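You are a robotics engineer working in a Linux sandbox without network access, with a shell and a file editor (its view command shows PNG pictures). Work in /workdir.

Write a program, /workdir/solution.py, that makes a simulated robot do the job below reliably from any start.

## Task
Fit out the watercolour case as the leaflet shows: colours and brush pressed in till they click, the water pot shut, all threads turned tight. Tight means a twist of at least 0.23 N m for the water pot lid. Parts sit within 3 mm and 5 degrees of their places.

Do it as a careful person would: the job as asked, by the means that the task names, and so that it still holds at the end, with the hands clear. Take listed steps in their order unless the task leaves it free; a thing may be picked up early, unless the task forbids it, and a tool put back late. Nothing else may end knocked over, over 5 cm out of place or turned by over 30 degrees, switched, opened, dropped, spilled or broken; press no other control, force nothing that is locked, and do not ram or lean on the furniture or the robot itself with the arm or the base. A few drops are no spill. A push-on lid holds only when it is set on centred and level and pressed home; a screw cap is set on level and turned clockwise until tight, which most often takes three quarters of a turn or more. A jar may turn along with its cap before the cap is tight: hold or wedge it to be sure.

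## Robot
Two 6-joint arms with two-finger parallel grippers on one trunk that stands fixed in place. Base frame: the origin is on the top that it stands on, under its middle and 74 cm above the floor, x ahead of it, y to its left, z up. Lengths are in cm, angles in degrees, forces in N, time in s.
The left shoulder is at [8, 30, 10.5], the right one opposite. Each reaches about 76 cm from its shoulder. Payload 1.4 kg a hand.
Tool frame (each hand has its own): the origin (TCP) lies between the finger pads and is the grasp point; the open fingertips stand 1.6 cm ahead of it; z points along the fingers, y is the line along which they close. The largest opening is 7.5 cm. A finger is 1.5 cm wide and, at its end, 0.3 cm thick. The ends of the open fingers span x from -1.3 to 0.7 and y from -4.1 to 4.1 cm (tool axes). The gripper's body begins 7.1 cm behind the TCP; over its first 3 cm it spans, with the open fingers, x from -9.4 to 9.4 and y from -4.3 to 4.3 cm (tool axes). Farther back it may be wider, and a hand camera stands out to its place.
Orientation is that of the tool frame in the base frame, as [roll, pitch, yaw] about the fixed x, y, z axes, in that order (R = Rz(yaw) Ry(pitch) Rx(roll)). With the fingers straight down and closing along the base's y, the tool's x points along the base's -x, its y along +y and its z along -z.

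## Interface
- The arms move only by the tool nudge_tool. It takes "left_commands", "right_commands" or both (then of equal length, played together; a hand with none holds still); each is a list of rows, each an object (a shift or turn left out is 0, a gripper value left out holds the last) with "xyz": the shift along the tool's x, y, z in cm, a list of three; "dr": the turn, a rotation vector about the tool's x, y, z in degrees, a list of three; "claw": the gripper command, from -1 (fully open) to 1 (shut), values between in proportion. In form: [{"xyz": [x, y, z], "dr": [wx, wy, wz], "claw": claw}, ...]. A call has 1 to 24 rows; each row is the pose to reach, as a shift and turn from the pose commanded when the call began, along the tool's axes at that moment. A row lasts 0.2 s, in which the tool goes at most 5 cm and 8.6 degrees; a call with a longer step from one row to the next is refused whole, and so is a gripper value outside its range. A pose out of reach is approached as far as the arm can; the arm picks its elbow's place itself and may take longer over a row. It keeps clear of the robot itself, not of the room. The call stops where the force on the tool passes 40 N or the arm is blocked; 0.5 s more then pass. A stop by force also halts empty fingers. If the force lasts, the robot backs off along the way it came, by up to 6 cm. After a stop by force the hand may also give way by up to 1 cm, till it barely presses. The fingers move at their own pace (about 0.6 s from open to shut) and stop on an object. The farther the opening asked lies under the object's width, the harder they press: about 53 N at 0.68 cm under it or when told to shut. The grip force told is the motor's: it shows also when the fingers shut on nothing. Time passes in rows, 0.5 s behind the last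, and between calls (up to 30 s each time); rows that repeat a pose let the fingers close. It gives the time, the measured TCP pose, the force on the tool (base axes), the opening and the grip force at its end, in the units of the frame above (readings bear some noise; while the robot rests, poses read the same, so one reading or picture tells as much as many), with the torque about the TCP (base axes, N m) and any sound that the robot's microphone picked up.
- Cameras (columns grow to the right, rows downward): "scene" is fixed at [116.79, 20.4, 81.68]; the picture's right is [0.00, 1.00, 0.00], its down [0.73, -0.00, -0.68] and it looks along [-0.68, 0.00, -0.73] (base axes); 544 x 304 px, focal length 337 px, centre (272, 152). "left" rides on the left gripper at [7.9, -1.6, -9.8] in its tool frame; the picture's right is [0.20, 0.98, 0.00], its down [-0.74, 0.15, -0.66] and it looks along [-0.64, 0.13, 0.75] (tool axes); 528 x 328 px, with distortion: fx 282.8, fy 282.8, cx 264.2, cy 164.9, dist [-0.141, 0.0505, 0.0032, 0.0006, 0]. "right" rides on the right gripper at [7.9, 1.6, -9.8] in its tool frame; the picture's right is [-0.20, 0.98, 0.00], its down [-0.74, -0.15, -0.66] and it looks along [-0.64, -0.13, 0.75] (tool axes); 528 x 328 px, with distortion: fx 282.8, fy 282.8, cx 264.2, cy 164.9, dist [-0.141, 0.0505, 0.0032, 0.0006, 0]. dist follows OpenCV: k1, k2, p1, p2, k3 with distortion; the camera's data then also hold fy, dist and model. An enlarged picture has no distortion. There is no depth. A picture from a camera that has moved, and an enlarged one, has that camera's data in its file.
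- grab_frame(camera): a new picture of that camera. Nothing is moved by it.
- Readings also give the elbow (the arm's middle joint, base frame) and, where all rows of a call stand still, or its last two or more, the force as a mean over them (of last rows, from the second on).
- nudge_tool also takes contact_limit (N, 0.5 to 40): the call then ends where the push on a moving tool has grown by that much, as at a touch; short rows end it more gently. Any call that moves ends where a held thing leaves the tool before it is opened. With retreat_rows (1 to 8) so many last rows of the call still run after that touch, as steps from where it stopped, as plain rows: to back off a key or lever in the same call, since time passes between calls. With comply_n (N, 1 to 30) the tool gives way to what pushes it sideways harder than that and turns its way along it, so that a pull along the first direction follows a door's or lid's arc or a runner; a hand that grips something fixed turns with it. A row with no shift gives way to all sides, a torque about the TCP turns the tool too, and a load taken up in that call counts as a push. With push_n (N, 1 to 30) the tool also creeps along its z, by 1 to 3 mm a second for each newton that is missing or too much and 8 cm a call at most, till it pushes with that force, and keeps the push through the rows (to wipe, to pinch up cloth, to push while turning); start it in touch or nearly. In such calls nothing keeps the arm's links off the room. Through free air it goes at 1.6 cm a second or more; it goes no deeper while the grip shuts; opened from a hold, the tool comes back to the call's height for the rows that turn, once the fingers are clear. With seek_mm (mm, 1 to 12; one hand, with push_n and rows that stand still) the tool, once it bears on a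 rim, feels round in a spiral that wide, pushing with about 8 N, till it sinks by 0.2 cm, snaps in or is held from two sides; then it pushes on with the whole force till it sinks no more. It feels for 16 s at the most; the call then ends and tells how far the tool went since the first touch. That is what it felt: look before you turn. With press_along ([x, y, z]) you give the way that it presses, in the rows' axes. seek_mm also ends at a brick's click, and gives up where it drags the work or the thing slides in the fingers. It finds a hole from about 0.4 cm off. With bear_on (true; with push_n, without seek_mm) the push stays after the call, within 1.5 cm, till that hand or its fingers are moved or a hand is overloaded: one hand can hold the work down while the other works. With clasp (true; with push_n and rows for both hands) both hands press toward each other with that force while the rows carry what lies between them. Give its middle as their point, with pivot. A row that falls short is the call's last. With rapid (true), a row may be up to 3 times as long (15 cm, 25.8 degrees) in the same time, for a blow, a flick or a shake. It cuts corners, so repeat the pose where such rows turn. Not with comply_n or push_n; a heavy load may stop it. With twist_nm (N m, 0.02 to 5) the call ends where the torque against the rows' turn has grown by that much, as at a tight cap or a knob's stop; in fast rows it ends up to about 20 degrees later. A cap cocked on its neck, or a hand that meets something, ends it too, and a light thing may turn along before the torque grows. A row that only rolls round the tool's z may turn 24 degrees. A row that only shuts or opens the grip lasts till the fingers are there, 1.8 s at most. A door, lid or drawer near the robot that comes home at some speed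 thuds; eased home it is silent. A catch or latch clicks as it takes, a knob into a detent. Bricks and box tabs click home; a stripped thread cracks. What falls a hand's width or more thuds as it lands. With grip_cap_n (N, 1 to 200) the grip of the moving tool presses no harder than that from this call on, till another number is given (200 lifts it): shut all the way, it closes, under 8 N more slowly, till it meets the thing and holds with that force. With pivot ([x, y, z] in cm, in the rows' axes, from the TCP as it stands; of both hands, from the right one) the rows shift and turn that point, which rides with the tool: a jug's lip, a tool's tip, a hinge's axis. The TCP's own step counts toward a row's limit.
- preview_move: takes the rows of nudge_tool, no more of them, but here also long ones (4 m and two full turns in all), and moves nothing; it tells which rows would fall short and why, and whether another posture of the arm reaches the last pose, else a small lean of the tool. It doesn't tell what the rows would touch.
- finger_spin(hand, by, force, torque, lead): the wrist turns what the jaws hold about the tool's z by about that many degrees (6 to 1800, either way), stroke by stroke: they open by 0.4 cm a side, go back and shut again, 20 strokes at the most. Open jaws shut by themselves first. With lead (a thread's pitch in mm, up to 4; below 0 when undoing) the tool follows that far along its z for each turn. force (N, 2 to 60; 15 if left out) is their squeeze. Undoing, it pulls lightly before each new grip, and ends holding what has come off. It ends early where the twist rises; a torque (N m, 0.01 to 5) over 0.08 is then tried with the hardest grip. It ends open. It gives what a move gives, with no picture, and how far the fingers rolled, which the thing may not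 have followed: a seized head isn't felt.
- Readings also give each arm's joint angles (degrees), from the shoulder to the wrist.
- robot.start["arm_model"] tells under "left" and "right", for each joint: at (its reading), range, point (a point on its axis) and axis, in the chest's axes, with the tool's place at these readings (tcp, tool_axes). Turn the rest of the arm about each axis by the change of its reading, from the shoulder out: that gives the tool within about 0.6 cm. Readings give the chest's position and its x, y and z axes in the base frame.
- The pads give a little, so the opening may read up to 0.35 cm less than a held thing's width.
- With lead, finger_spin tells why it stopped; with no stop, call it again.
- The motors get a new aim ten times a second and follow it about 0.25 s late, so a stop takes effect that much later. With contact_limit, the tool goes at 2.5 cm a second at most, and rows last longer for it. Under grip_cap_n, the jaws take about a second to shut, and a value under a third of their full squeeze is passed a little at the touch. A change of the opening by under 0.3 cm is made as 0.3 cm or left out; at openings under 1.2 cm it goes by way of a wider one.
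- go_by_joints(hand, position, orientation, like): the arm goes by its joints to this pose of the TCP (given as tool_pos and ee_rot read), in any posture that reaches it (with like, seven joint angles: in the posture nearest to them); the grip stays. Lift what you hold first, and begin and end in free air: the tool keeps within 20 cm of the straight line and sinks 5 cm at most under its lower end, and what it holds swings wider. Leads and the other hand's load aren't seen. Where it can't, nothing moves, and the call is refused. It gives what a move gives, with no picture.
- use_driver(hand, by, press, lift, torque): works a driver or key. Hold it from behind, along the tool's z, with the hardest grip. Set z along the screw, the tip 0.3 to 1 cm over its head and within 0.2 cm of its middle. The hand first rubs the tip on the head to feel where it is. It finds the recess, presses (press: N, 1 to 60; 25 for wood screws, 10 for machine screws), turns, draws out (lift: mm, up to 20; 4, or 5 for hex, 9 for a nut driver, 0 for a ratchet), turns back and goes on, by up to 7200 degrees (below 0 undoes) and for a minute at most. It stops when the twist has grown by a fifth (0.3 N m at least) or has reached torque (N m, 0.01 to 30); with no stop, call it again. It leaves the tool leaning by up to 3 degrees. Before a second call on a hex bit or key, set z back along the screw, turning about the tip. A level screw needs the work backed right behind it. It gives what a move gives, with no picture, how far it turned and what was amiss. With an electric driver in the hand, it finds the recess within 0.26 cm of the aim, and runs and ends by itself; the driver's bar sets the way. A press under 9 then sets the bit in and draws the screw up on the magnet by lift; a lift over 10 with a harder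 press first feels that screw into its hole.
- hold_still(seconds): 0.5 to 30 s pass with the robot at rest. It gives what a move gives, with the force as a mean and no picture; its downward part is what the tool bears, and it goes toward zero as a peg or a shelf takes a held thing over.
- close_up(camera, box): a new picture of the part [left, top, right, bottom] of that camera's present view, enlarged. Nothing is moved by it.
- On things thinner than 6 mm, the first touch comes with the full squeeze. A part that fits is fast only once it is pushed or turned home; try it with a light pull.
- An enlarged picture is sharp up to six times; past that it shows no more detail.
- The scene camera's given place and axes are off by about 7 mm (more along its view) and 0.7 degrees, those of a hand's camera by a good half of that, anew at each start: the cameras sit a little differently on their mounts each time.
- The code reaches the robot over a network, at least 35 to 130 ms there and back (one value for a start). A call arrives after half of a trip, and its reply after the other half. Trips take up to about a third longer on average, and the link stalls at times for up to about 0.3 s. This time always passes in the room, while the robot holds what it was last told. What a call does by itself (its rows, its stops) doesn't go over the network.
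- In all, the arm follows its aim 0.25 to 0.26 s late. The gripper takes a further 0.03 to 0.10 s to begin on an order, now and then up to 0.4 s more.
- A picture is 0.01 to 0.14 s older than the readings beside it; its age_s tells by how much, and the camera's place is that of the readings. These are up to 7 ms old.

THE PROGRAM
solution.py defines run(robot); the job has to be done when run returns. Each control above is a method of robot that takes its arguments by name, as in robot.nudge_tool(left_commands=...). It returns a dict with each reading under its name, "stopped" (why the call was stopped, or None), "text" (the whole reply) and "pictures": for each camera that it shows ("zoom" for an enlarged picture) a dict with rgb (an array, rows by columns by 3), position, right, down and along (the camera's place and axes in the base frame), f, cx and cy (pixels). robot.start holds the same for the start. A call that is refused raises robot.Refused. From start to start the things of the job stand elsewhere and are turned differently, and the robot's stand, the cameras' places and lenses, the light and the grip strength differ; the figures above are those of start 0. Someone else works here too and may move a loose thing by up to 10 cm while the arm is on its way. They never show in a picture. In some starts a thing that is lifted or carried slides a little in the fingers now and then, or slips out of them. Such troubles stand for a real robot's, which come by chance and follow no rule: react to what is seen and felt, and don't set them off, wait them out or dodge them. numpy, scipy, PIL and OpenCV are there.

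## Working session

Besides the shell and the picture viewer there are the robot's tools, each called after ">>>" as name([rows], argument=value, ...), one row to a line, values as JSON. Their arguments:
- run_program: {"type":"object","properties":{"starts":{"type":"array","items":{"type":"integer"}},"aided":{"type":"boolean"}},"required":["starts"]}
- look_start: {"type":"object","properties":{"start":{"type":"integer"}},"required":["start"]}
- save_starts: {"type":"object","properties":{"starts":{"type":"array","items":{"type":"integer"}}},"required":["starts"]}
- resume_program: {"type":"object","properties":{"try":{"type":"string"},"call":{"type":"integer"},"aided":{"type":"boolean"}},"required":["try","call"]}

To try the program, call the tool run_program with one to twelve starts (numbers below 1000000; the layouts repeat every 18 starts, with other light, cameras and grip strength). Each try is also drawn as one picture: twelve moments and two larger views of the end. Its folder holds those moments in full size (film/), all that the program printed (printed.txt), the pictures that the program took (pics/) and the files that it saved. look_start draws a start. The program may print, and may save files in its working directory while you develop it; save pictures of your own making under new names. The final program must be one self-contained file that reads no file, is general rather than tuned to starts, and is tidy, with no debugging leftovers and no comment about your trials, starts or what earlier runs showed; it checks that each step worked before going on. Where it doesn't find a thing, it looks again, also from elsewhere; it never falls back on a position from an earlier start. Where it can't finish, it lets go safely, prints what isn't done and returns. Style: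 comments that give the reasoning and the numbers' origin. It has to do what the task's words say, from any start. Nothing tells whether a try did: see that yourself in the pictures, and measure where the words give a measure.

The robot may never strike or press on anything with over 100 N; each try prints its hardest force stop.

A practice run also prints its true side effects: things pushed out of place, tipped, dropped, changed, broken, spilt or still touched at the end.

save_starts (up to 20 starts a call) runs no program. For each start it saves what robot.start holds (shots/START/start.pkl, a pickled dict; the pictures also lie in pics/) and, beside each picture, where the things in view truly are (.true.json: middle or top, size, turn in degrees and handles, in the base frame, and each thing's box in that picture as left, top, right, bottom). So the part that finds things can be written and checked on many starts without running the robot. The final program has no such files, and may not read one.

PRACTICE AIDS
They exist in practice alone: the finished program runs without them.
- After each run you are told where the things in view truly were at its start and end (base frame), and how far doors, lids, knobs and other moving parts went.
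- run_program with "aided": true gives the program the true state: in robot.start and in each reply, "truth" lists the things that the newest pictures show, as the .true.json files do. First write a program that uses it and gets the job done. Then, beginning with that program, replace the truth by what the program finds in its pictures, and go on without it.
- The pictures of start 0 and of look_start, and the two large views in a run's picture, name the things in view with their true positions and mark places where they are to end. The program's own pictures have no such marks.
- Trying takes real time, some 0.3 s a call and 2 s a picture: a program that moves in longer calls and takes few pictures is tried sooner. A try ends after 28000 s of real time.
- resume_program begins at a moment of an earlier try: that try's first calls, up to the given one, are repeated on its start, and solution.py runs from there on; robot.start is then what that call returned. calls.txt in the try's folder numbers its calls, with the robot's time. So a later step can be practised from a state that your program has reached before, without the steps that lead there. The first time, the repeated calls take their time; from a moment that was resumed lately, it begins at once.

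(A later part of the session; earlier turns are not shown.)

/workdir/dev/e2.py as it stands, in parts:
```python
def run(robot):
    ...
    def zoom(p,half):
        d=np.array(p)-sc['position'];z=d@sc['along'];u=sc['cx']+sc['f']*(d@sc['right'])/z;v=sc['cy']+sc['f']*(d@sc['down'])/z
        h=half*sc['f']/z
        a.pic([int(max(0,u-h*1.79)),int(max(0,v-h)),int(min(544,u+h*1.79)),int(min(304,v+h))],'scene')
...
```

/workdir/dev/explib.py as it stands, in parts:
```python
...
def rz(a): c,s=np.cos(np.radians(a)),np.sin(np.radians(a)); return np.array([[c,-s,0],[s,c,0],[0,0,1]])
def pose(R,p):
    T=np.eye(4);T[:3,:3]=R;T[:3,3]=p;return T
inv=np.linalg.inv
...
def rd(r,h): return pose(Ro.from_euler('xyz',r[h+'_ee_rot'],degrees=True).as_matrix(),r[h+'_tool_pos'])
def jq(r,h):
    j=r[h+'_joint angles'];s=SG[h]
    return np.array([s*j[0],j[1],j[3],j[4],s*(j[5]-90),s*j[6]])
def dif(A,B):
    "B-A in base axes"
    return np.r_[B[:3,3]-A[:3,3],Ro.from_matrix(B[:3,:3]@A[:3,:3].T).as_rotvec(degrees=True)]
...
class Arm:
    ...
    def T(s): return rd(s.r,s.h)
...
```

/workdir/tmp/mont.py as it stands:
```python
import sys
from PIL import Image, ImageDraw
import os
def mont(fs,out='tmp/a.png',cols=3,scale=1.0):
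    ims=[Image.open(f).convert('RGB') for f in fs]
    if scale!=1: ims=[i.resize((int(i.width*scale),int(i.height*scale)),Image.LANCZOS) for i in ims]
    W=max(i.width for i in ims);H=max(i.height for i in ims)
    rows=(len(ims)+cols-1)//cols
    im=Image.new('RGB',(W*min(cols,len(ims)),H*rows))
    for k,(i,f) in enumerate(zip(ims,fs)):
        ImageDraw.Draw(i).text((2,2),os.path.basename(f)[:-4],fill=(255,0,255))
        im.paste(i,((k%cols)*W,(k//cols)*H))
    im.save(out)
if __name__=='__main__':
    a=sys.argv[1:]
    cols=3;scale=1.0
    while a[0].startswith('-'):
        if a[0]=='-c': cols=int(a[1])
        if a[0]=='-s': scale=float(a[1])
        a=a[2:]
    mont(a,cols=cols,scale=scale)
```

```bash
cd /workdir; ls runs; for d in $(ls -d runs/* | tail -2); do cat $d/printed.txt; done; d=$(ls -d runs/*start0 | tail -1); python3 tmp/mont.py -c 3 $(ls $d/pics/*.png | tail -n +4 | head -12)
```

```text
002_start0
003_start9
004_start0
005_start0
006_start0
006_start5
view t 7.1 err [-0.13  0.07  0.2   0.91 -1.21 -1.  ] q [ -1.9  26.6  72.1  80.2  -0.9 -45.8] F [-7.5, 0.4, -3.7] w 7.49 0.0
view t 9.5 err [-0.14 -0.65  0.46 -1.11  0.01  0.6 ] q [ -0.3  26.7  75.2  67.6  -9.6 -45.1] F [3.1, -0.5, 1.3] w 7.49 0.0
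view t 11.8 err [-0.43 -0.05  0.76 -0.94 -0.09  0.27] q [ -2.4  32.8  75.3  54.4 -17.3 -45.2] F [-1.6, -0.2, 1.1] w 7.49 0.1
view t 14.0 err [ 0.64  0.33 -0.99  1.04  0.18 -0.46] q [ -6.6  32.2  79.1  59.4 -12.7 -50.1] F [6.2, -0.2, -0.1] w 7.49 0.0
no [48.72 27.98 12.  ] -45.0 0 [-6.39 51.03 32.01 96.95 -0.   38.61]
view t 17.9 err [ 0.13 -0.09  0.82  0.87 -1.39  0.75] q [ 2.4 46.1 49.8 73.7  3.6 26.4] F [-9.8, -0.9, -2.3] w 7.49 0.0
view t 20.6 err [-0.31 -0.18 -0.9  -0.45  2.54  1.03] q [-14.8  35.2  73.3  73.8   1.2  29.2] F [6.9, -2.5, 0.9] w 7.49 0.1
view t 27.1 err [ 0.81 -0.36 -0.47 -0.77 -0.24 -1.3 ] q [   7.7   17.    87.3   75.6    0.8 -106. ] F [6.3, 0.4, 1.4] w 7.49 0.1
0 -3.0:-2.7 -1.8:-2.3 -0.6:-1.0 0.0:-0.4 0.6:0.1 1.2:0.7 1.8:1.3 2.4:2.0 3.0:2.5 2.4:2.4 1.8:2.2 1.2:1.7 0.6:1.2 0.0:0.6 -0.6:-0.1 -1.2:-0.7 -1.8:-1.3 0.0:-0.6
1 -3.0:-1.1 -1.8:-1.1 -0.6:-1.0 0.0:-1.0 0.6:-1.0 1.2:-0.5 1.8:0.3 2.4:0.9 3.0:1.5 2.4:1.5 1.8:1.4 1.2:1.4 0.6:1.4 0.0:1.3 -0.6:1.3 -1.2:0.9 -1.8:0.3 0.0:0.3
2 -3.0:-1.7 -1.8:-1.7 -0.6:-1.6 0.0:-1.0 0.6:-0.4 1.2:0.1 1.8:1.0 2.4:1.5 3.0:1.9 2.4:1.9 1.8:1.9 1.2:1.9 0.6:1.2 0.0:1.0 -0.6:0.5 -1.2:-0.2 -1.8:-0.5 0.0:-0.7
3 -5.0:-3.3 -3.0:-3.3 -1.0:-2.4 0.0:-1.3 1.0:-0.1 2.0:0.6 3.0:1.6 4.0:2.8 5.0:3.7 4.0:4.1 3.0:4.0 2.0:3.7 1.0:2.6 0.0:1.6 -1.0:0.7 -2.0:-0.7 -3.0:-1.3 0.0:-1.1
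4 -5.0:-3.1 -3.0:-3.5 -1.0:-2.4 0.0:-1.0 1.0:-0.3 2.0:1.0 3.0:1.7 4.0:3.0 5.0:3.8 4.0:4.0 3.0:3.8 2.0:3.4 1.0:2.3 0.0:1.4 -1.0:0.3 -2.0:-0.7 -3.0:-1.7 0.0:-1.3
5 -5.0:-3.1 -3.0:-3.6 -1.0:-2.2 0.0:-0.9 1.0:0.1 2.0:0.9 3.0:2.2 4.0:3.0 5.0:4.3 4.0:4.4 3.0:4.3 2.0:3.3 1.0:2.2 0.0:1.1 -1.0:0.4 -2.0:-0.7 -3.0:-1.8 0.0:-0.9
view t 6.9 err [-0.08  0.16  0.34  1.02 -1.23 -0.9 ] q [ -2.1  31.4  64.5  82.9  -1.1 -41.3] F [-7.7, 0.4, -3.7] w 7.5 0.1
view t 9.3 err [-0.07 -0.59  0.81 -1.28 -0.43  0.37] q [ -0.7  31.   67.9  69.2  -8.6 -40.4] F [2.0, -0.8, 2.6] w 7.5 0.0
view t 11.5 err [-0.34 -0.23  0.94 -0.87  0.05 -0.59] q [ -3.4  37.2  68.1  55.9 -15.9 -40.3] F [0.0, -0.5, 1.4] w 7.5 0.0
view t 13.7 err [ 0.76  0.25 -1.18  0.99  0.17 -0.16] q [ -7.   36.   73.7  60.3 -11.8 -45.7] F [7.7, -1.1, 0.9] w 7.5 0.0
no [50.43 27.4  12.  ] -50.0 0 None
view t 17.6 err [ 0.18  0.08  0.49  0.68 -0.39  0.74] q [ 1.4 58.6 27.5 84.9  4.4 30.4] F [4.0, -0.4, 2.3] w 7.5 0.1
view t 20.3 err [-0.16 -0.39  0.22 -1.33 -0.6   0.8 ] q [-15.1  34.6  71.2  73.2   1.1  34.1] F [-7.2, 2.5, -1.3] w 7.5 0.0
view t 26.5 err [ 0.69 -0.23 -0.62 -0.63 -0.33 -1.2 ] q [   7.7   22.    81.    76.8    0.7 -101.1] F [5.6, 0.8, 1.3] w 7.5 0.1
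0 -3.0:-2.8 -1.8:-2.1 -0.6:-0.9 0.0:-0.3 0.6:0.3 1.2:0.8 1.8:1.5 2.4:2.0 3.0:2.6 2.4:2.5 1.8:2.3 1.2:1.7 0.6:1.1 0.0:0.6 -0.6:-0.0 -1.2:-0.6 -1.8:-1.4 0.0:-0.2
1 -3.0:-1.0 -1.8:-1.0 -0.6:-1.0 0.0:-0.9 0.6:-0.9 1.2:-0.0 1.8:0.4 2.4:1.1 3.0:1.7 2.4:1.7 1.8:1.7 1.2:1.6 0.6:1.6 0.0:1.6 -0.6:1.5 -1.2:1.1 -1.8:0.5 0.0:0.6
2 -3.0:-2.0 -1.8:-1.9 -0.6:-1.8 0.0:-1.3 0.6:-0.3 1.2:0.6 1.8:0.7 2.4:1.7 3.0:2.2 2.4:2.3 1.8:2.2 1.2:2.1 0.6:1.2 0.0:0.9 -0.6:0.5 -1.2:0.2 -1.8:-0.9 0.0:-0.7
3 -5.0:-3.2 -3.0:-3.8 -1.0:-2.8 0.0:-1.7 1.0:-0.4 2.0:0.6 3.0:1.4 4.0:2.6 5.0:3.6 4.0:3.8 3.0:3.7 2.0:3.3 1.0:2.4 0.0:1.2 -1.0:0.7 -2.0:-0.7 -3.0:-1.5 0.0:-1.6
4 -5.0:-3.2 -3.0:-3.6 -1.0:-2.3 0.0:-1.3 1.0:-0.1 2.0:0.7 3.0:1.7 4.0:3.1 5.0:3.8 4.0:4.0 3.0:3.8 2.0:3.1 1.0:2.1 0.0:1.1 -1.0:0.1 -2.0:-0.8 -3.0:-2.0 0.0:-1.2
5 -5.0:-3.7 -3.0:-4.2 -1.0:-2.0 0.0:-1.1 1.0:-0.1 2.0:1.1 3.0:1.8 4.0:3.0 5.0:3.7 4.0:4.0 3.0:3.7 2.0:2.9 1.0:1.9 0.0:0.9 -1.0:0.1 -2.0:-1.0 -3.0:-2.0 0.0:-1.0
```

View /workdir/tmp/a.png

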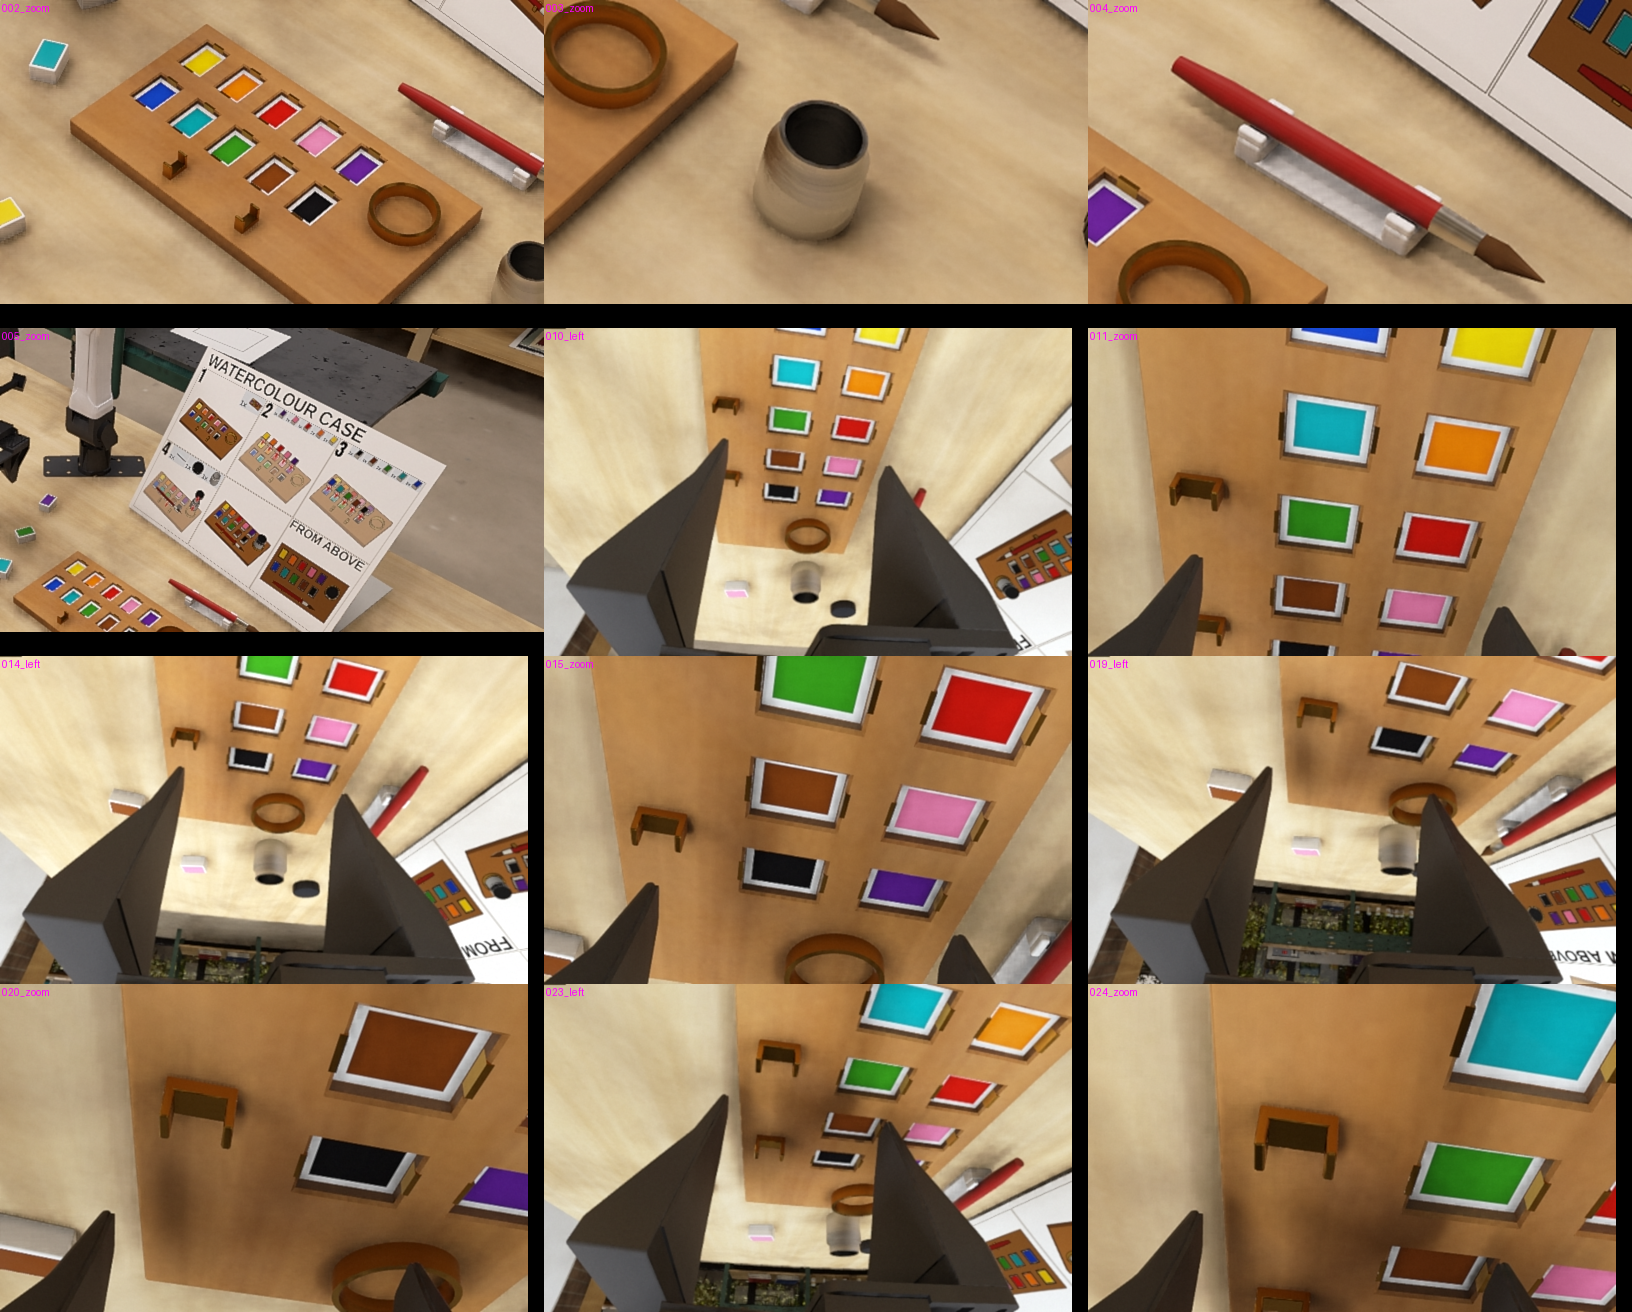

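```bash
cd /workdir; cat > dev/vis0.py <<'E'
from dev.explib import *
from scipy.ndimage import map_coordinates, gaussian_filter1d
from scipy.optimize import least_squares
class View:
    def __init__(s,p):
        s.rgb=np.asarray(p['rgb']);s.im=s.rgb.astype(np.float32)
        R=np.array([p['right'],p['down'],p['along']]).T;u,_,v=np.linalg.svd(R)
        s.T=pose(u@v,p['position']);s.f=np.array([p['f'],p.get('fy',p['f'])]);s.c=np.array([p['cx'],p['cy']])
        s.dist=np.array(p.get('dist',[0]*5),float)
    def pix(s,P):
        x,y=P[...,0]/P[...,2],P[...,1]/P[...,2];r=x*x+y*y;k1,k2,p1,p2,k3=s.dist
        g=1+r*(k1+r*(k2+r*k3))
        return np.stack([x*g+2*p1*x*y+p2*(r+2*x*x),y*g+p1*(r+2*y*y)+2*p2*x*y],-1)*s.f+s.c-0.5
    def sample(s,uv):
        sh=uv.shape[:-1];u=uv.reshape(-1,2).astype(np.float32)
        return np.stack([map_coordinates(s.im[...,k],[u[:,1],u[:,0]],order=1,cval=np.nan) for k in range(3)],-1).reshape(*sh,3)
def ap(T,P): return np.asarray(P)@T[:3,:3].T+T[:3,3]
def twist(x): return pose(Ro.from_rotvec(x[3:6],degrees=True).as_matrix(),x[:3])
def topview(v,M,z,x0,x1,y0,y1,res=40,grid=True):
    X,Y=np.meshgrid(np.arange(x0,x1,1/res)+.5/res,np.arange(y1,y0,-1/res)-.5/res)
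    im=np.nan_to_num(v.sample(v.pix(ap(M,np.stack([X,Y,X*0+z],-1))))).astype(np.uint8).copy()
    if grid:
        for x in range(int(np.ceil(x0)),int(x1)+1):
            for y in range(int(np.ceil(y0)),int(y1)+1):
                cv2.drawMarker(im,(int((x-x0)*res),int((y1-y)*res)),(0,255,255) if x%5 or y%5 else (255,0,255),cv2.MARKER_CROSS,5)
            cv2.putText(im,str(x),(int((x-x0)*res)-5,12),0,.4,(0,0,255))
        for y in range(int(np.ceil(y0)),int(y1)+1): cv2.putText(im,str(y),(0,int((y1-y)*res)+4),0,.4,(0,0,255))
    return im
def wr(im,f='tmp/a.png'): cv2.imwrite(f,np.ascontiguousarray(im[...,::-1]))
E
cat > tmp/g1.py <<'E'
from dev.vis0 import *
L=pickle.load(open('runs/006_start0/log.pkl','rb'))
P=[l for l in L if l[0]=='pic']
v=View(P[0][4]);C=pose(rz(45),[46.6,30.1,0])
M=inv(v.T)@C
# corners read off the picture: top face and one bottom
uv=np.array([[71,121.5],[207,25],[481.5,210],[71,133]])
def f(x):
    Pp=np.array([[-13.5,-7.5,x[3]],[-13.5,7.5,x[3]],[13.5,7.5,x[3]],[-13.5,-7.5,0]])
    return (v.pix(ap(M@pose(rz(x[2]),[x[0],x[1],0]),Pp))-uv).ravel()
r=least_squares(f,[0,0,0,1.5]);print(r.x,r.fun)
M=M@pose(rz(r.x[2]),[r.x[0],r.x[1],0])
wr(topview(v,M,r.x[3],-15,15,-9,9,50))
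E
PYTHONPATH=. python3 tmp/g1.py
```

```text
Traceback (most recent call last):
  File "/workdir/tmp/g1.py", line 1, in <module>
    from dev.vis0 import *
  File "/workdir/dev/vis0.py", line 1, in <module>
    from dev.explib import *
  File "/workdir/dev/explib.py", line 1, in <module>
    import numpy as np, pickle, cv2, time
ModuleNotFoundError: No module named 'cv2'
```

View /workdir/tmp/a.png

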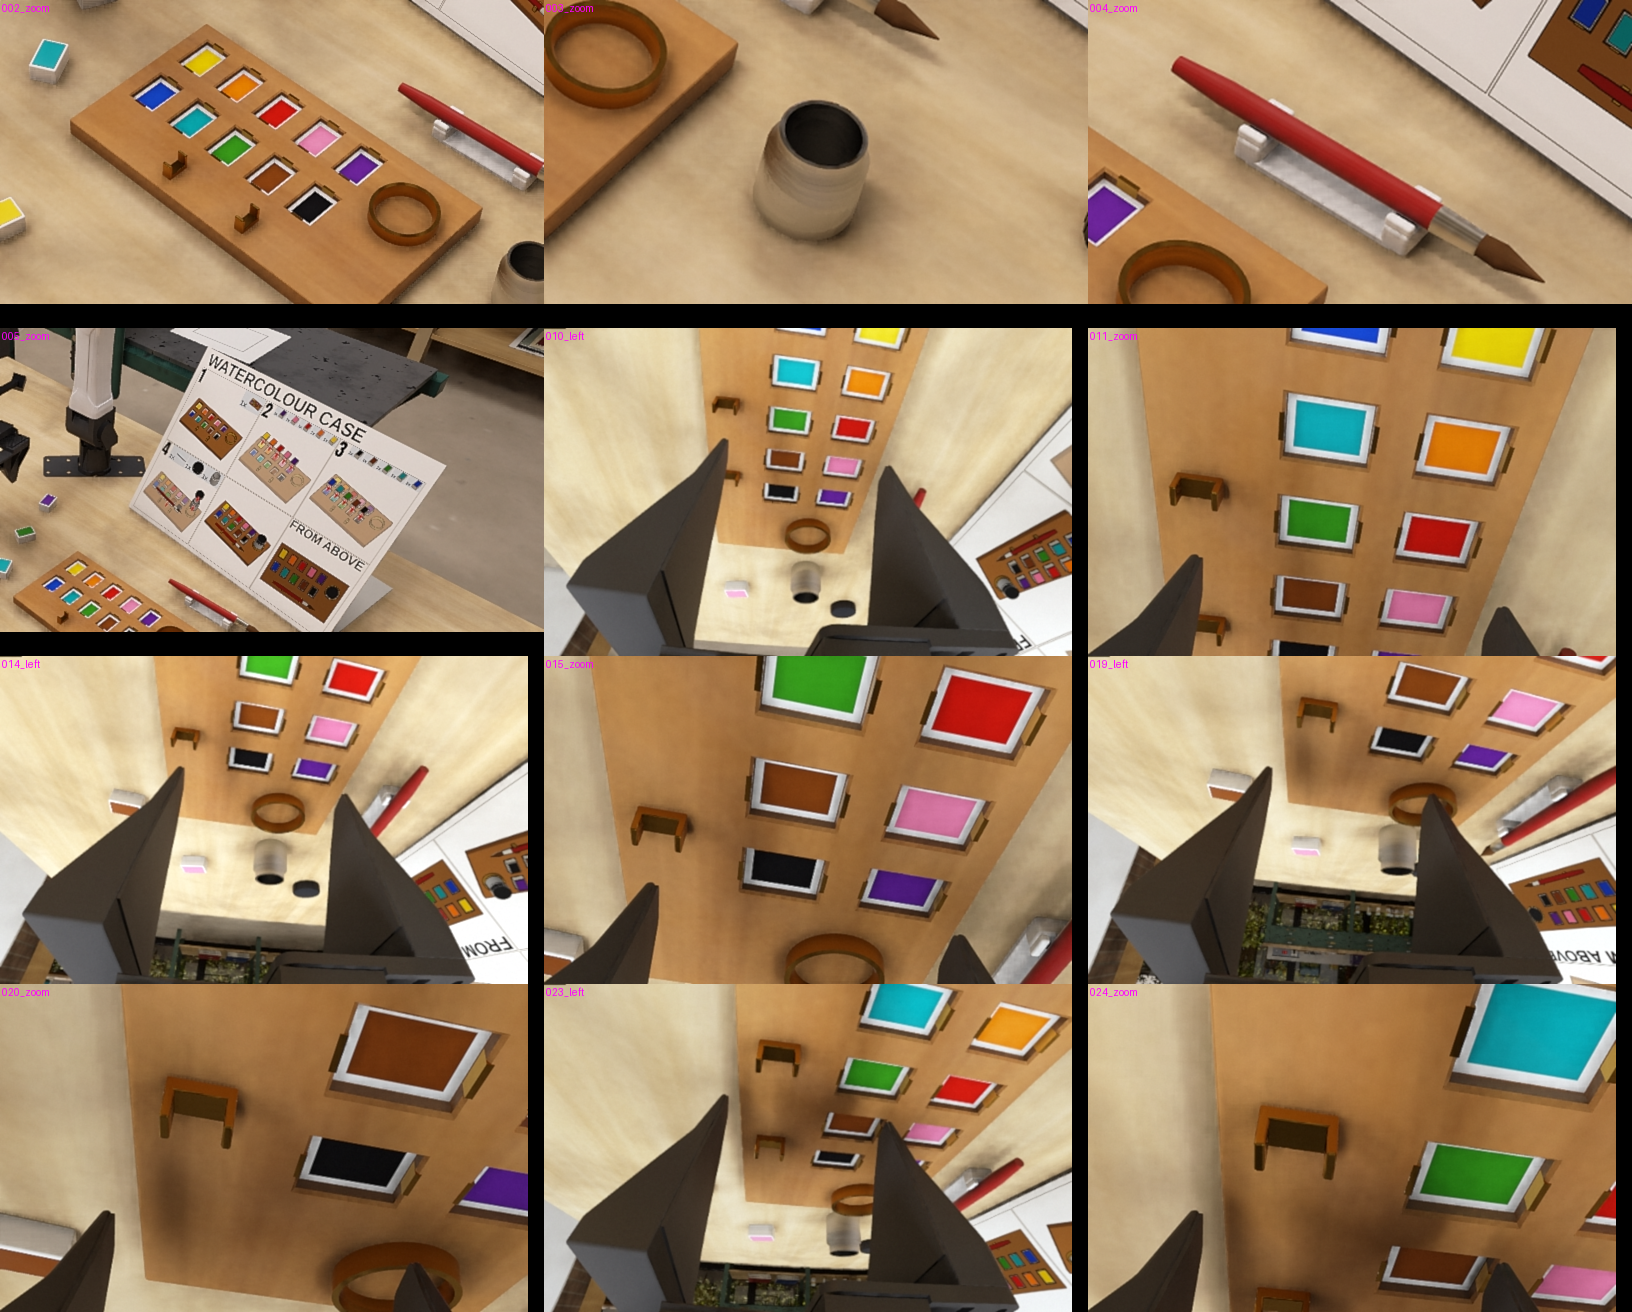

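```bash
cd /workdir; echo $PYTHONPATH; cat > py <<'E'
#!/bin/bash
rm -f /workdir/tmp/a.png
PYTHONPATH=/workdir:$PYTHONPATH exec python3 "$@"
E
chmod +x py; ./py tmp/g1.py
```

```text
[ 0.26 -0.63 -0.08  0.93] [-1.9   1.02 -0.15 -0.88  3.29  0.85 -1.44 -2.09]
```

View /workdir/tmp/a.png

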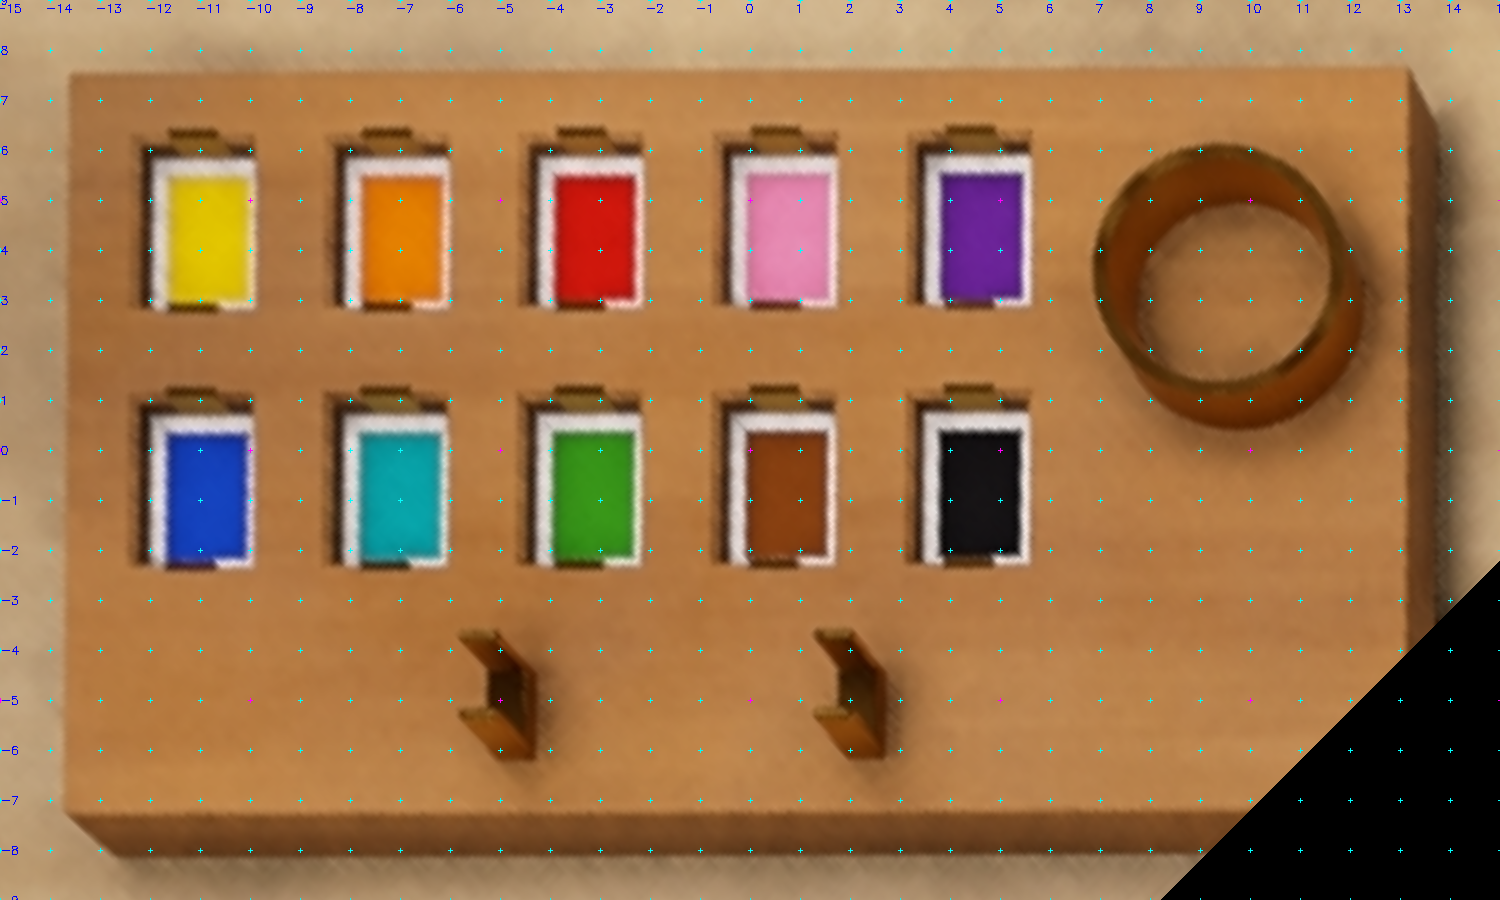

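```bash
cd /workdir; cat > tmp/g2.py <<'E'
from dev.vis0 import *
import sys
NAMES='yellow orange red pink purple blue teal green brown black'.split()
REF=np.array([[250,235,30],[250,150,20],[225,30,25],[250,160,215],[120,45,175],[30,80,225],[15,190,195],[65,170,35],[150,75,25],[28,28,30]],float)
def wells(px=3.9,py=5.2): return np.array([[-3.2+(i%5-2)*px,2+(0.5-i//5)*py,0] for i in range(10)])
def rect(a,b,n=(5,7),frac=.8):
    P=[];N=[]
    for s in (-1,1):
        for t in np.linspace(-frac,frac,n[1]): P.append([s*a/2,t*b/2,0]);N.append([s,0,0])
        for t in np.linspace(-frac,frac,n[0]): P.append([t*a/2,s*b/2,0]);N.append([0,s,0])
    return np.array(P,float),np.array(N,float)
def normals(v,M,P,Tn,N):
    u=v.pix(ap(M,P));t=v.pix(ap(M,P+.01*Tn))-u;o=v.pix(ap(M,P+.01*N))-u
    n=np.c_[-t[:,1],t[:,0]];n/=np.linalg.norm(n,axis=1)[:,None];n*=np.sign((n*o).sum(1))[:,None]
    return u,n
def search(v,u,n,rng,col=None):
    s=np.arange(-rng-2,rng+2.01,.5)
    pr=v.sample(u[:,None]+n[:,None]*s[None,:,None])
    g=gaussian_filter1d(pr,1.5,axis=1,order=1)*2
    if col is None: e=np.linalg.norm(g,axis=2)
    else:
        d=250-col;d/=np.linalg.norm(d,axis=1)[:,None];e=(g*d[:,None]).sum(2)
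    e=np.nan_to_num(e);k=e[:,4:-4].argmax(1)+4;i=np.arange(len(u))
    a,b,c=e[i,k-1],e[i,k],e[i,k+1];den=a-2*b+c
    off=s[k]+.5*np.clip(.5*(a-c)/np.where(den<-1e-6,den,-1),-1,1)
    good=(b>(3 if col is None else 12))&(b>=a)&(b>=c)
    if col is not None:
        ins=pr[i,np.maximum(k-5,0)];out=pr[i,np.minimum(k+4,len(s)-1)]
        good&=(np.linalg.norm(ins-col,axis=1)<80)&(out.min(1)>130)
    return u+n*off[:,None],good
def labels(g):
    P,N=rect(g['a'],g['b']);W=wells(g['px'],g['py'])
    return (W[:,None]+P).reshape(-1,3)+[0,0,g['zl']],np.tile(N,(10,1)),np.repeat(REF,len(P),0)
def init(v,M,g):
    W=wells()+[0,0,g['zl']];best=None
    P=(W[:,None]+np.array([[0,0,0],[.6,1,0],[-.6,1,0],[.6,-1,0],[-.6,-1,0]])).reshape(-1,3);col=np.repeat(REF,5,0)
    G=np.array([[x,y,0] for x in np.arange(-3,3,.15) for y in np.arange(-3,3,.15)])
    for yaw in range(-8,9,2):
        im=v.sample(v.pix(ap(M,(P@rz(yaw).T)[None]+G[:,None])))
        sc=np.nansum(np.exp(-(np.linalg.norm(im-col,axis=2)/50)**2),1);k=sc.argmax()
        if best is None or sc[k]>best[0]: best=(sc[k],pose(rz(yaw),G[k]))
    return M@best[1]
def fit(v,M,g):
    P,N,col=labels(g);z=v.f[0]/283
    for rng in (8,5,3,2):
        u,n=normals(v,M,P,np.cross([0,0,1],N),N);m,good=search(v,u,n,rng*z,col)
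        f=lambda x:((v.pix(ap(M@twist(x),P[good]))-m[good])*n[good]).sum(1)
        r=least_squares(f,np.zeros(6),loss='cauchy',f_scale=rng/6);M=M@twist(r.x)
    return M,m,n,good,r.fun
if __name__=='__main__':
    g=dict(a=1.6,b=2.6,px=3.9,py=5.2,zl=1.0)
    out={}
    for run,C in (('006_start0',pose(rz(45),[46.6,30.1,0])),('006_start5',pose(rz(40),[48.5,29.7,0]))):
        L=pickle.load(open(f'runs/{run}/log.pkl','rb'))
        P=[l for l in L if l[0]=='pic' and l[6]=='left'];res=[]
        for l in P:
            v=View(l[4]);M=init(v,inv(v.T)@C,g);M,m,n,good,fun=fit(v,M,g)
            res.append((l,M,m,n,good))
            T=rd(l[3],'left');Tt=C@inv(M)@inv(v.T)@T
            print(len(res),good.sum(),'%.2f'%np.median(np.abs(fun)),dif(T,Tt),jq(l[3],'left'))
        out[run]=res
    pickle.dump(out,open('tmp/fits.pkl','wb'))
E
./py tmp/g2.py
```

```text
1 171 0.16 [-0.22  0.19 -0.3   0.42  0.65 -2.23] [ -1.9  26.6  72.1  80.2  -0.9 -45.8]
2 140 0.15 [-0.23  0.17 -0.32  0.55  0.63 -2.26] [ -1.9  26.6  72.1  80.2  -0.9 -45.8]
3 118 0.16 [-0.36  0.11 -0.28  0.24  1.18 -2.08] [ -0.3  26.7  75.2  67.6  -9.6 -45.1]
4 83 0.14 [-0.35  0.09 -0.3   0.43  1.21 -2.03] [ -0.3  26.7  75.2  67.6  -9.6 -45.1]
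5 79 0.27 [-0.27  0.48 -0.35  0.48  1.96 -1.21] [ -2.4  32.8  75.3  54.4 -17.3 -45.2]
6 41 0.11 [-0.21  0.47 -0.35  0.44  2.6  -1.19] [ -2.4  32.8  75.3  54.4 -17.3 -45.2]
7 100 0.14 [-0.3   0.43 -0.39  0.77  1.32 -1.8 ] [ -6.6  32.2  79.1  59.4 -12.7 -50.1]
8 0 nan [ 11.9    3.53  -2.74  12.34 -41.12 -45.  ] [ -6.6  32.2  79.1  59.4 -12.7 -50.1]
9 38 0.09 [-0.01  0.23 -0.54 -3.27 -1.09 -3.28] [ 2.4 46.1 49.8 73.7  3.6 26.4]
10 36 0.28 [-0.36 -0.2  -0.36  1.49 -3.55 -0.33] [ 2.4 46.1 49.8 73.7  3.6 26.4]
11 124 0.18 [-0.06 -0.1  -0.44 -0.16 -0.06 -1.98] [-14.8  35.2  73.3  73.8   1.2  29.2]
12 52 0.17 [ 0.11  0.03 -0.48 -1.18  1.35 -2.35] [-14.8  35.2  73.3  73.8   1.2  29.2]
13 199 0.33 [-0.66 -0.09 -0.48 -0.19  0.56 -2.48] [   7.7   17.    87.3   75.6    0.8 -106. ]
14 196 0.27 [-0.65 -0.09 -0.44 -0.29  0.72 -2.37] [   7.7   17.    87.3   75.6    0.8 -106. ]
15 137 0.16 [-0.15  0.22 -0.28  0.54  0.76 -1.71] [ -5.9  25.1  80.2  68.1  -1.6 -18.9]
16 129 0.17 [-0.21  0.01 -0.29  0.41  0.64 -2.08] [ -3.6  25.1  80.1  67.8  -1.7 -18.8]
17 143 0.17 [-0.23  0.06 -0.26  0.17  0.49 -2.18] [ -0.7  25.1  80.   67.7  -1.7 -18.8]
18 133 0.19 [-0.19  0.28 -0.28  0.26  0.54 -1.79] [ -2.6  25.2  80.   67.7  -1.7 -18.8]
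19 135 0.16 [-0.19  0.04 -0.38  0.49  0.81 -2.08] [ -3.6  25.   79.9  67.7  -1.7 -18.8]
20 127 0.17 [-0.19  0.02 -0.29  0.42  0.62 -2.05] [ -3.6  25.1  79.9  67.7  -1.7 -18.8]
21 126 0.18 [-0.18 -0.01 -0.27  0.47  0.76 -2.05] [ -3.6  27.6  80.   67.6  -1.8 -18.7]
22 131 0.17 [-0.19  0.03 -0.39  0.49  0.83 -2.06] [ -3.4  27.4  79.9  67.6  -1.7 -18.6]
23 135 0.17 [-0.21  0.07 -0.33  0.41  0.62 -2.14] [ -3.3  26.4  77.8  67.6  -1.7 -18.5]
24 130 0.18 [-0.19  0.04 -0.31  0.38  0.62 -2.08] [ -3.3  26.4  78.5  67.5  -1.8 -18.5]
25 131 0.16 [-0.15  0.02 -0.31  0.43  0.75 -2.08] [ -3.3  26.4  81.4  67.5  -1.8 -18.5]
26 140 0.20 [-0.19  0.06 -0.34  0.32  0.66 -2.13] [ -3.3  26.4  80.5  67.5  -1.8 -18.5]
27 128 0.15 [-0.18  0.03 -0.32  0.44  0.62 -2.16] [ -3.2  26.4  78.9  63.5  -1.8 -18.5]
28 131 0.14 [-0.16  0.08 -0.31  0.33  0.48 -2.13] [ -3.2  26.4  78.9  65.5  -1.8 -18.5]
29 145 0.19 [-0.09  0.08 -0.34  0.19  0.33 -2.14] [ -3.2  26.4  79.   70.5  -1.8 -18.4]
30 143 0.16 [-0.17  0.08 -0.31  0.37  0.57 -2.06] [ -3.2  26.4  79.   68.4  -1.8 -18.4]
31 119 0.16 [-0.15  0.02 -0.31  0.25  0.74 -2.11] [ -3.1  26.4  79.   65.8  -5.6 -18.4]
32 127 0.18 [-0.15  0.16 -0.3   0.66  0.6  -2.09] [ -3.1  26.4  79.   66.   -3.5 -18.4]
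33 148 0.18 [-0.13  0.15 -0.34  0.78  0.44 -2.01] [ -3.1  26.4  79.   66.1   1.3 -18.4]
34 141 0.17 [-0.15  0.05 -0.32  0.39  0.5  -2.1 ] [ -3.1  26.4  79.1  66.1  -1.1 -18.4]
35 111 0.17 [-0.15  0.2  -0.26  0.64  0.64 -2.3 ] [ -3.1  26.4  79.1  66.1  -3.4 -21.1]
36 130 0.18 [-0.18  0.16 -0.31  0.65  0.64 -2.01] [ -3.1  26.4  79.1  66.1  -3.3 -18.9]
37 111 0.17 [-0.16  0.15 -0.29  0.55  0.54 -1.99] [ -3.1  26.3  79.1  66.1  -3.3 -13.7]
38 118 0.17 [-0.15  0.17 -0.33  0.68  0.6  -2.19] [ -3.   26.4  79.1  66.2  -3.2 -16.9]
1 128 0.13 [-0.81 -0.22  0.1  -0.15 -5.06 -6.72] [ -2.1  31.4  64.5  82.9  -1.1 -41.3]
2 118 0.13 [-0.81 -0.23  0.12 -0.14 -5.02 -6.67] [ -2.1  31.4  64.5  82.9  -1.1 -41.3]
3 66 0.08 [-0.81 -0.35  0.49  0.69 -4.06 -6.47] [ -0.7  31.   67.9  69.2  -8.6 -40.4]
4 70 0.10 [-0.8  -0.36  0.48  0.76 -4.07 -6.42] [ -0.7  31.   67.9  69.2  -8.6 -40.4]
5 49 0.09 [-0.93 -0.25  0.7   1.1  -3.26 -6.03] [ -3.4  37.2  68.1  55.9 -15.9 -40.3]
6 31 0.04 [-0.93 -0.24  0.68  1.13 -3.3  -6.03] [ -3.4  37.2  68.1  55.9 -15.9 -40.3]
7 63 0.11 [-0.76 -0.28  0.44  0.53 -3.69 -6.16] [ -7.   36.   73.7  60.3 -11.8 -45.7]
8 3 0.00 [ 3.48 -0.01 -0.03  0.04 -0.32 -3.58] [ -7.   36.   73.7  60.3 -11.8 -45.7]
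9 34 0.10 [-0.15  0.37  0.76 -3.66 -8.91 -7.9 ] [ 1.4 58.6 27.5 84.9  4.4 30.4]
10 0 nan [  1.54  -4.9    1.31  10.11 -15.89  -6.83] [ 1.4 58.6 27.5 84.9  4.4 30.4]
11 45 0.15 [ -2.26   0.06  -4.09   3.77 -11.36  -2.72] [-15.1  34.6  71.2  73.2   1.1  34.1]
12 25 0.05 [  1.02   2.07  -5.63  25.25 -17.48  -0.3 ] [-15.1  34.6  71.2  73.2   1.1  34.1]
13 180 0.22 [-0.77 -0.48  0.51  0.32 -4.98 -6.86] [   7.7   22.    81.    76.8    0.7 -101.1]
14 167 0.19 [-0.68 -0.42  0.53  0.16 -4.79 -6.75] [   7.7   22.    81.    76.8    0.7 -101.1]
15 19 0.05 [ 0.05 -0.98  0.19 -0.17 -5.04 -6.29] [ -6.3  29.1  74.2  69.9  -1.2 -14.1]
16 81 0.12 [-0.59 -0.22  0.25  0.1  -5.17 -6.5 ] [ -3.8  29.3  73.7  69.7  -1.2 -13.9]
17 109 0.14 [-0.59 -0.13  0.26  0.12 -5.13 -6.58] [ -0.9  29.3  73.7  69.6  -1.3 -14. ]
18 89 0.11 [-0.57 -0.03  0.24  0.22 -5.06 -6.14] [ -2.9  29.3  73.7  69.6  -1.2 -13.8]
19 109 0.11 [-0.61 -0.2   0.26  0.03 -4.96 -6.5 ] [ -3.7  29.2  73.8  69.4  -1.2 -13.8]
20 93 0.12 [-0.6  -0.24  0.27  0.06 -5.11 -6.53] [ -3.6  29.3  73.7  69.5  -1.2 -13.8]
21 95 0.10 [-0.57 -0.22  0.17 -0.25 -5.09 -6.56] [ -3.6  31.9  73.3  69.6  -1.3 -13.8]
22 109 0.12 [-0.55 -0.2   0.19 -0.23 -5.   -6.58] [ -3.6  31.8  73.5  69.4  -1.3 -13.8]
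23 89 0.09 [-0.65 -0.2   0.3   0.04 -5.07 -6.57] [ -3.6  30.9  71.3  69.4  -1.3 -13.8]
24 91 0.11 [-0.56 -0.2   0.29  0.05 -5.17 -6.56] [ -3.6  30.8  72.   69.4  -1.2 -13.8]
25 98 0.10 [-0.52 -0.21  0.21 -0.3  -4.99 -6.55] [ -3.6  30.6  75.5  69.3  -1.3 -13.8]
26 75 0.09 [-0.58 -0.18  0.19 -0.23 -4.94 -6.47] [ -3.6  30.8  74.2  69.4  -1.3 -13.8]
27 81 0.11 [-0.63 -0.21  0.4   0.39 -4.91 -6.54] [ -3.6  30.7  72.6  65.5  -1.3 -13.8]
28 102 0.12 [-0.53 -0.22  0.37  0.16 -5.13 -6.56] [ -3.5  30.7  72.8  67.   -1.3 -13.8]
29 122 0.12 [-0.53 -0.17  0.18 -0.42 -5.09 -6.48] [ -3.6  30.7  73.1  72.3  -1.4 -13.8]
30 107 0.11 [-0.61 -0.16  0.24 -0.09 -4.98 -6.43] [ -3.6  30.7  73.1  69.9  -1.3 -13.7]
31 78 0.09 [-0.53 -0.3   0.33  0.01 -4.62 -6.5 ] [ -3.5  30.7  73.1  67.4  -5.1 -13.8]
32 84 0.10 [-0.55 -0.08  0.3   0.36 -4.94 -6.37] [ -3.6  30.7  73.   67.8  -3.2 -13.8]
33 107 0.13 [-0.55 -0.13  0.28  0.34 -5.45 -6.5 ] [ -3.5  30.7  73.1  68.    1.9 -13.8]
34 98 0.12 [-0.58 -0.16  0.33 -0.05 -5.23 -6.49] [ -3.6  30.7  73.1  68.   -0.8 -13.7]
35 92 0.12 [-0.54 -0.11  0.32  0.45 -4.91 -6.64] [ -3.5  30.7  73.1  68.   -2.8 -17. ]
36 84 0.12 [-0.57 -0.15  0.31  0.26 -4.99 -6.35] [ -3.5  30.7  73.1  68.   -2.7 -14.4]
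37 101 0.13 [-0.49 -0.05  0.3   0.26 -4.96 -6.3 ] [-3.6 30.7 73.1 68.1 -2.7 -9.6]
38 104 0.13 [-0.53 -0.11  0.31  0.29 -4.93 -6.59] [ -3.5  30.7  73.1  68.1  -2.6 -12.4]
numpy/_core/fromnumeric.py:3860: RuntimeWarning: Mean of empty slice.
  return _methods._mean(a, axis=axis, dtype=dtype,
numpy/_core/_methods.py:144: RuntimeWarning: invalid value encountered in scalar divide
  ret = ret.dtype.type(ret / rcount)
```

```bash
cd /workdir; cat > tmp/g3.py <<'E'
from tmp.g2 import *
F=pickle.load(open('tmp/fits.pkl','rb'))['006_start0']
use=[0,1,2,3,4,5,6,10,11,12,13,14]
V=[View(F[i][0][4]) for i in use];Ms=[F[i][1] for i in use]
g=dict(a=1.6,b=2.6,py=5.2,zt=1.4,x0=-13.5,y0=-7.5,px=3.9,zl=1.0,rx=10,ry=3.0,rr=2.4,rz=2.7)
keys=['a','b','py','zt','x0','y0','px','rx','ry','rr','rz']
def outline(g):
    P,N=rect(27,15,(30,16),.95);return P+[g['x0']+13.5,g['y0']+7.5,g['zt']],N
def ring(g):
    t=np.radians(np.arange(0,360,10));N=np.c_[np.cos(t),np.sin(t),0*t];return N*g['rr']+[g['rx'],g['ry'],g['rz']],N
for rng in (8,5,4,3,2):
    obs=[]
    for v,M in zip(V,Ms):
        z=v.f[0]/283;eye=inv(M)[:3,3]
        P,N,col=labels(g);u,n=normals(v,M,P,np.cross([0,0,1],N),N);m,good=search(v,u,n,3*z,col);o=[(labels,m,n,good)]
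        P,N=outline(g);u,n=normals(v,M,P,np.cross([0,0,1],N),N);m,good=search(v,u,n,rng*z);good&=(((eye-P)*N).sum(1)<0)&(ap(M,P)[:,2]>5)&(np.abs(ap(M,P)[:,0]/ap(M,P)[:,2])<1.1)&(v.sample(m+n*3).min(1)>110);o.append((outline,m,n,good))
        if rng<6:
            P,N=ring(g);u,n=normals(v,M,P,np.cross([0,0,1],N),N);m,good=search(v,u,n,rng*z);good&=(((eye-P)*N).sum(1)<-3)&(v.sample(m+n*3)[:,0]>150);o.append((ring,m,n,good))
        obs.append(o)
    def f(x):
        h=dict(g,**dict(zip(keys,x)));out=[]
        G={fn:fn(h)[0] for fn in (labels,outline,ring)}
        for k,(v,M,o) in enumerate(zip(V,Ms,obs)):
            Mk=M@twist(x[len(keys)+6*k:][:6])
            for fn,m,n,good in o: out.append(((v.pix(ap(Mk,G[fn][good]))-m[good])*n[good]).sum(1))
        return np.concatenate(out)
    r=least_squares(f,np.r_[[g[k] for k in keys],np.zeros(6*len(V))],loss='cauchy',f_scale=rng/6,max_nfev=25)
    g.update(zip(keys,r.x));Ms=[M@twist(r.x[len(keys)+6*k:][:6]) for k,M in enumerate(Ms)]
    print({k:round(float(x),3) for k,x in g.items()},np.median(np.abs(r.fun)))
pickle.dump((g,use,Ms),open('tmp/ba.pkl','wb'))
wr(np.vstack([topview(V[k],Ms[k],g['zt'],-13,14,-8,8,36) for k in (0,9)]))
E
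./py tmp/g3.py
```

```text
{'a': 1.674, 'b': 2.578, 'py': 5.208, 'zt': 1.41, 'x0': -13.585, 'y0': -7.305, 'px': 3.903, 'zl': 1.0, 'rx': -1.214, 'ry': 19.186, 'rr': 19.926, 'rz': 12.135} 0.10300003522172027
{'a': 1.674, 'b': 2.578, 'py': 5.208, 'zt': 1.409, 'x0': -13.583, 'y0': -7.302, 'px': 3.903, 'zl': 1.0, 'rx': -1.408, 'ry': 19.216, 'rr': 20.196, 'rz': 11.83} 0.0954506611545125
{'a': 1.675, 'b': 2.579, 'py': 5.211, 'zt': 1.415, 'x0': -13.587, 'y0': -7.303, 'px': 3.905, 'zl': 1.0, 'rx': -1.444, 'ry': 19.725, 'rr': 20.869, 'rz': 11.724} 0.09319657832093439
{'a': 1.675, 'b': 2.578, 'py': 5.21, 'zt': 1.412, 'x0': -13.584, 'y0': -7.303, 'px': 3.904, 'zl': 1.0, 'rx': -1.245, 'ry': 20.115, 'rr': 21.435, 'rz': 11.592} 0.09193039951674194
{'a': 1.675, 'b': 2.578, 'py': 5.211, 'zt': 1.413, 'x0': -13.584, 'y0': -7.302, 'px': 3.904, 'zl': 1.0, 'rx': -1.528, 'ry': 19.951, 'rr': 21.204, 'rz': 11.648} 0.08693511216005344
```

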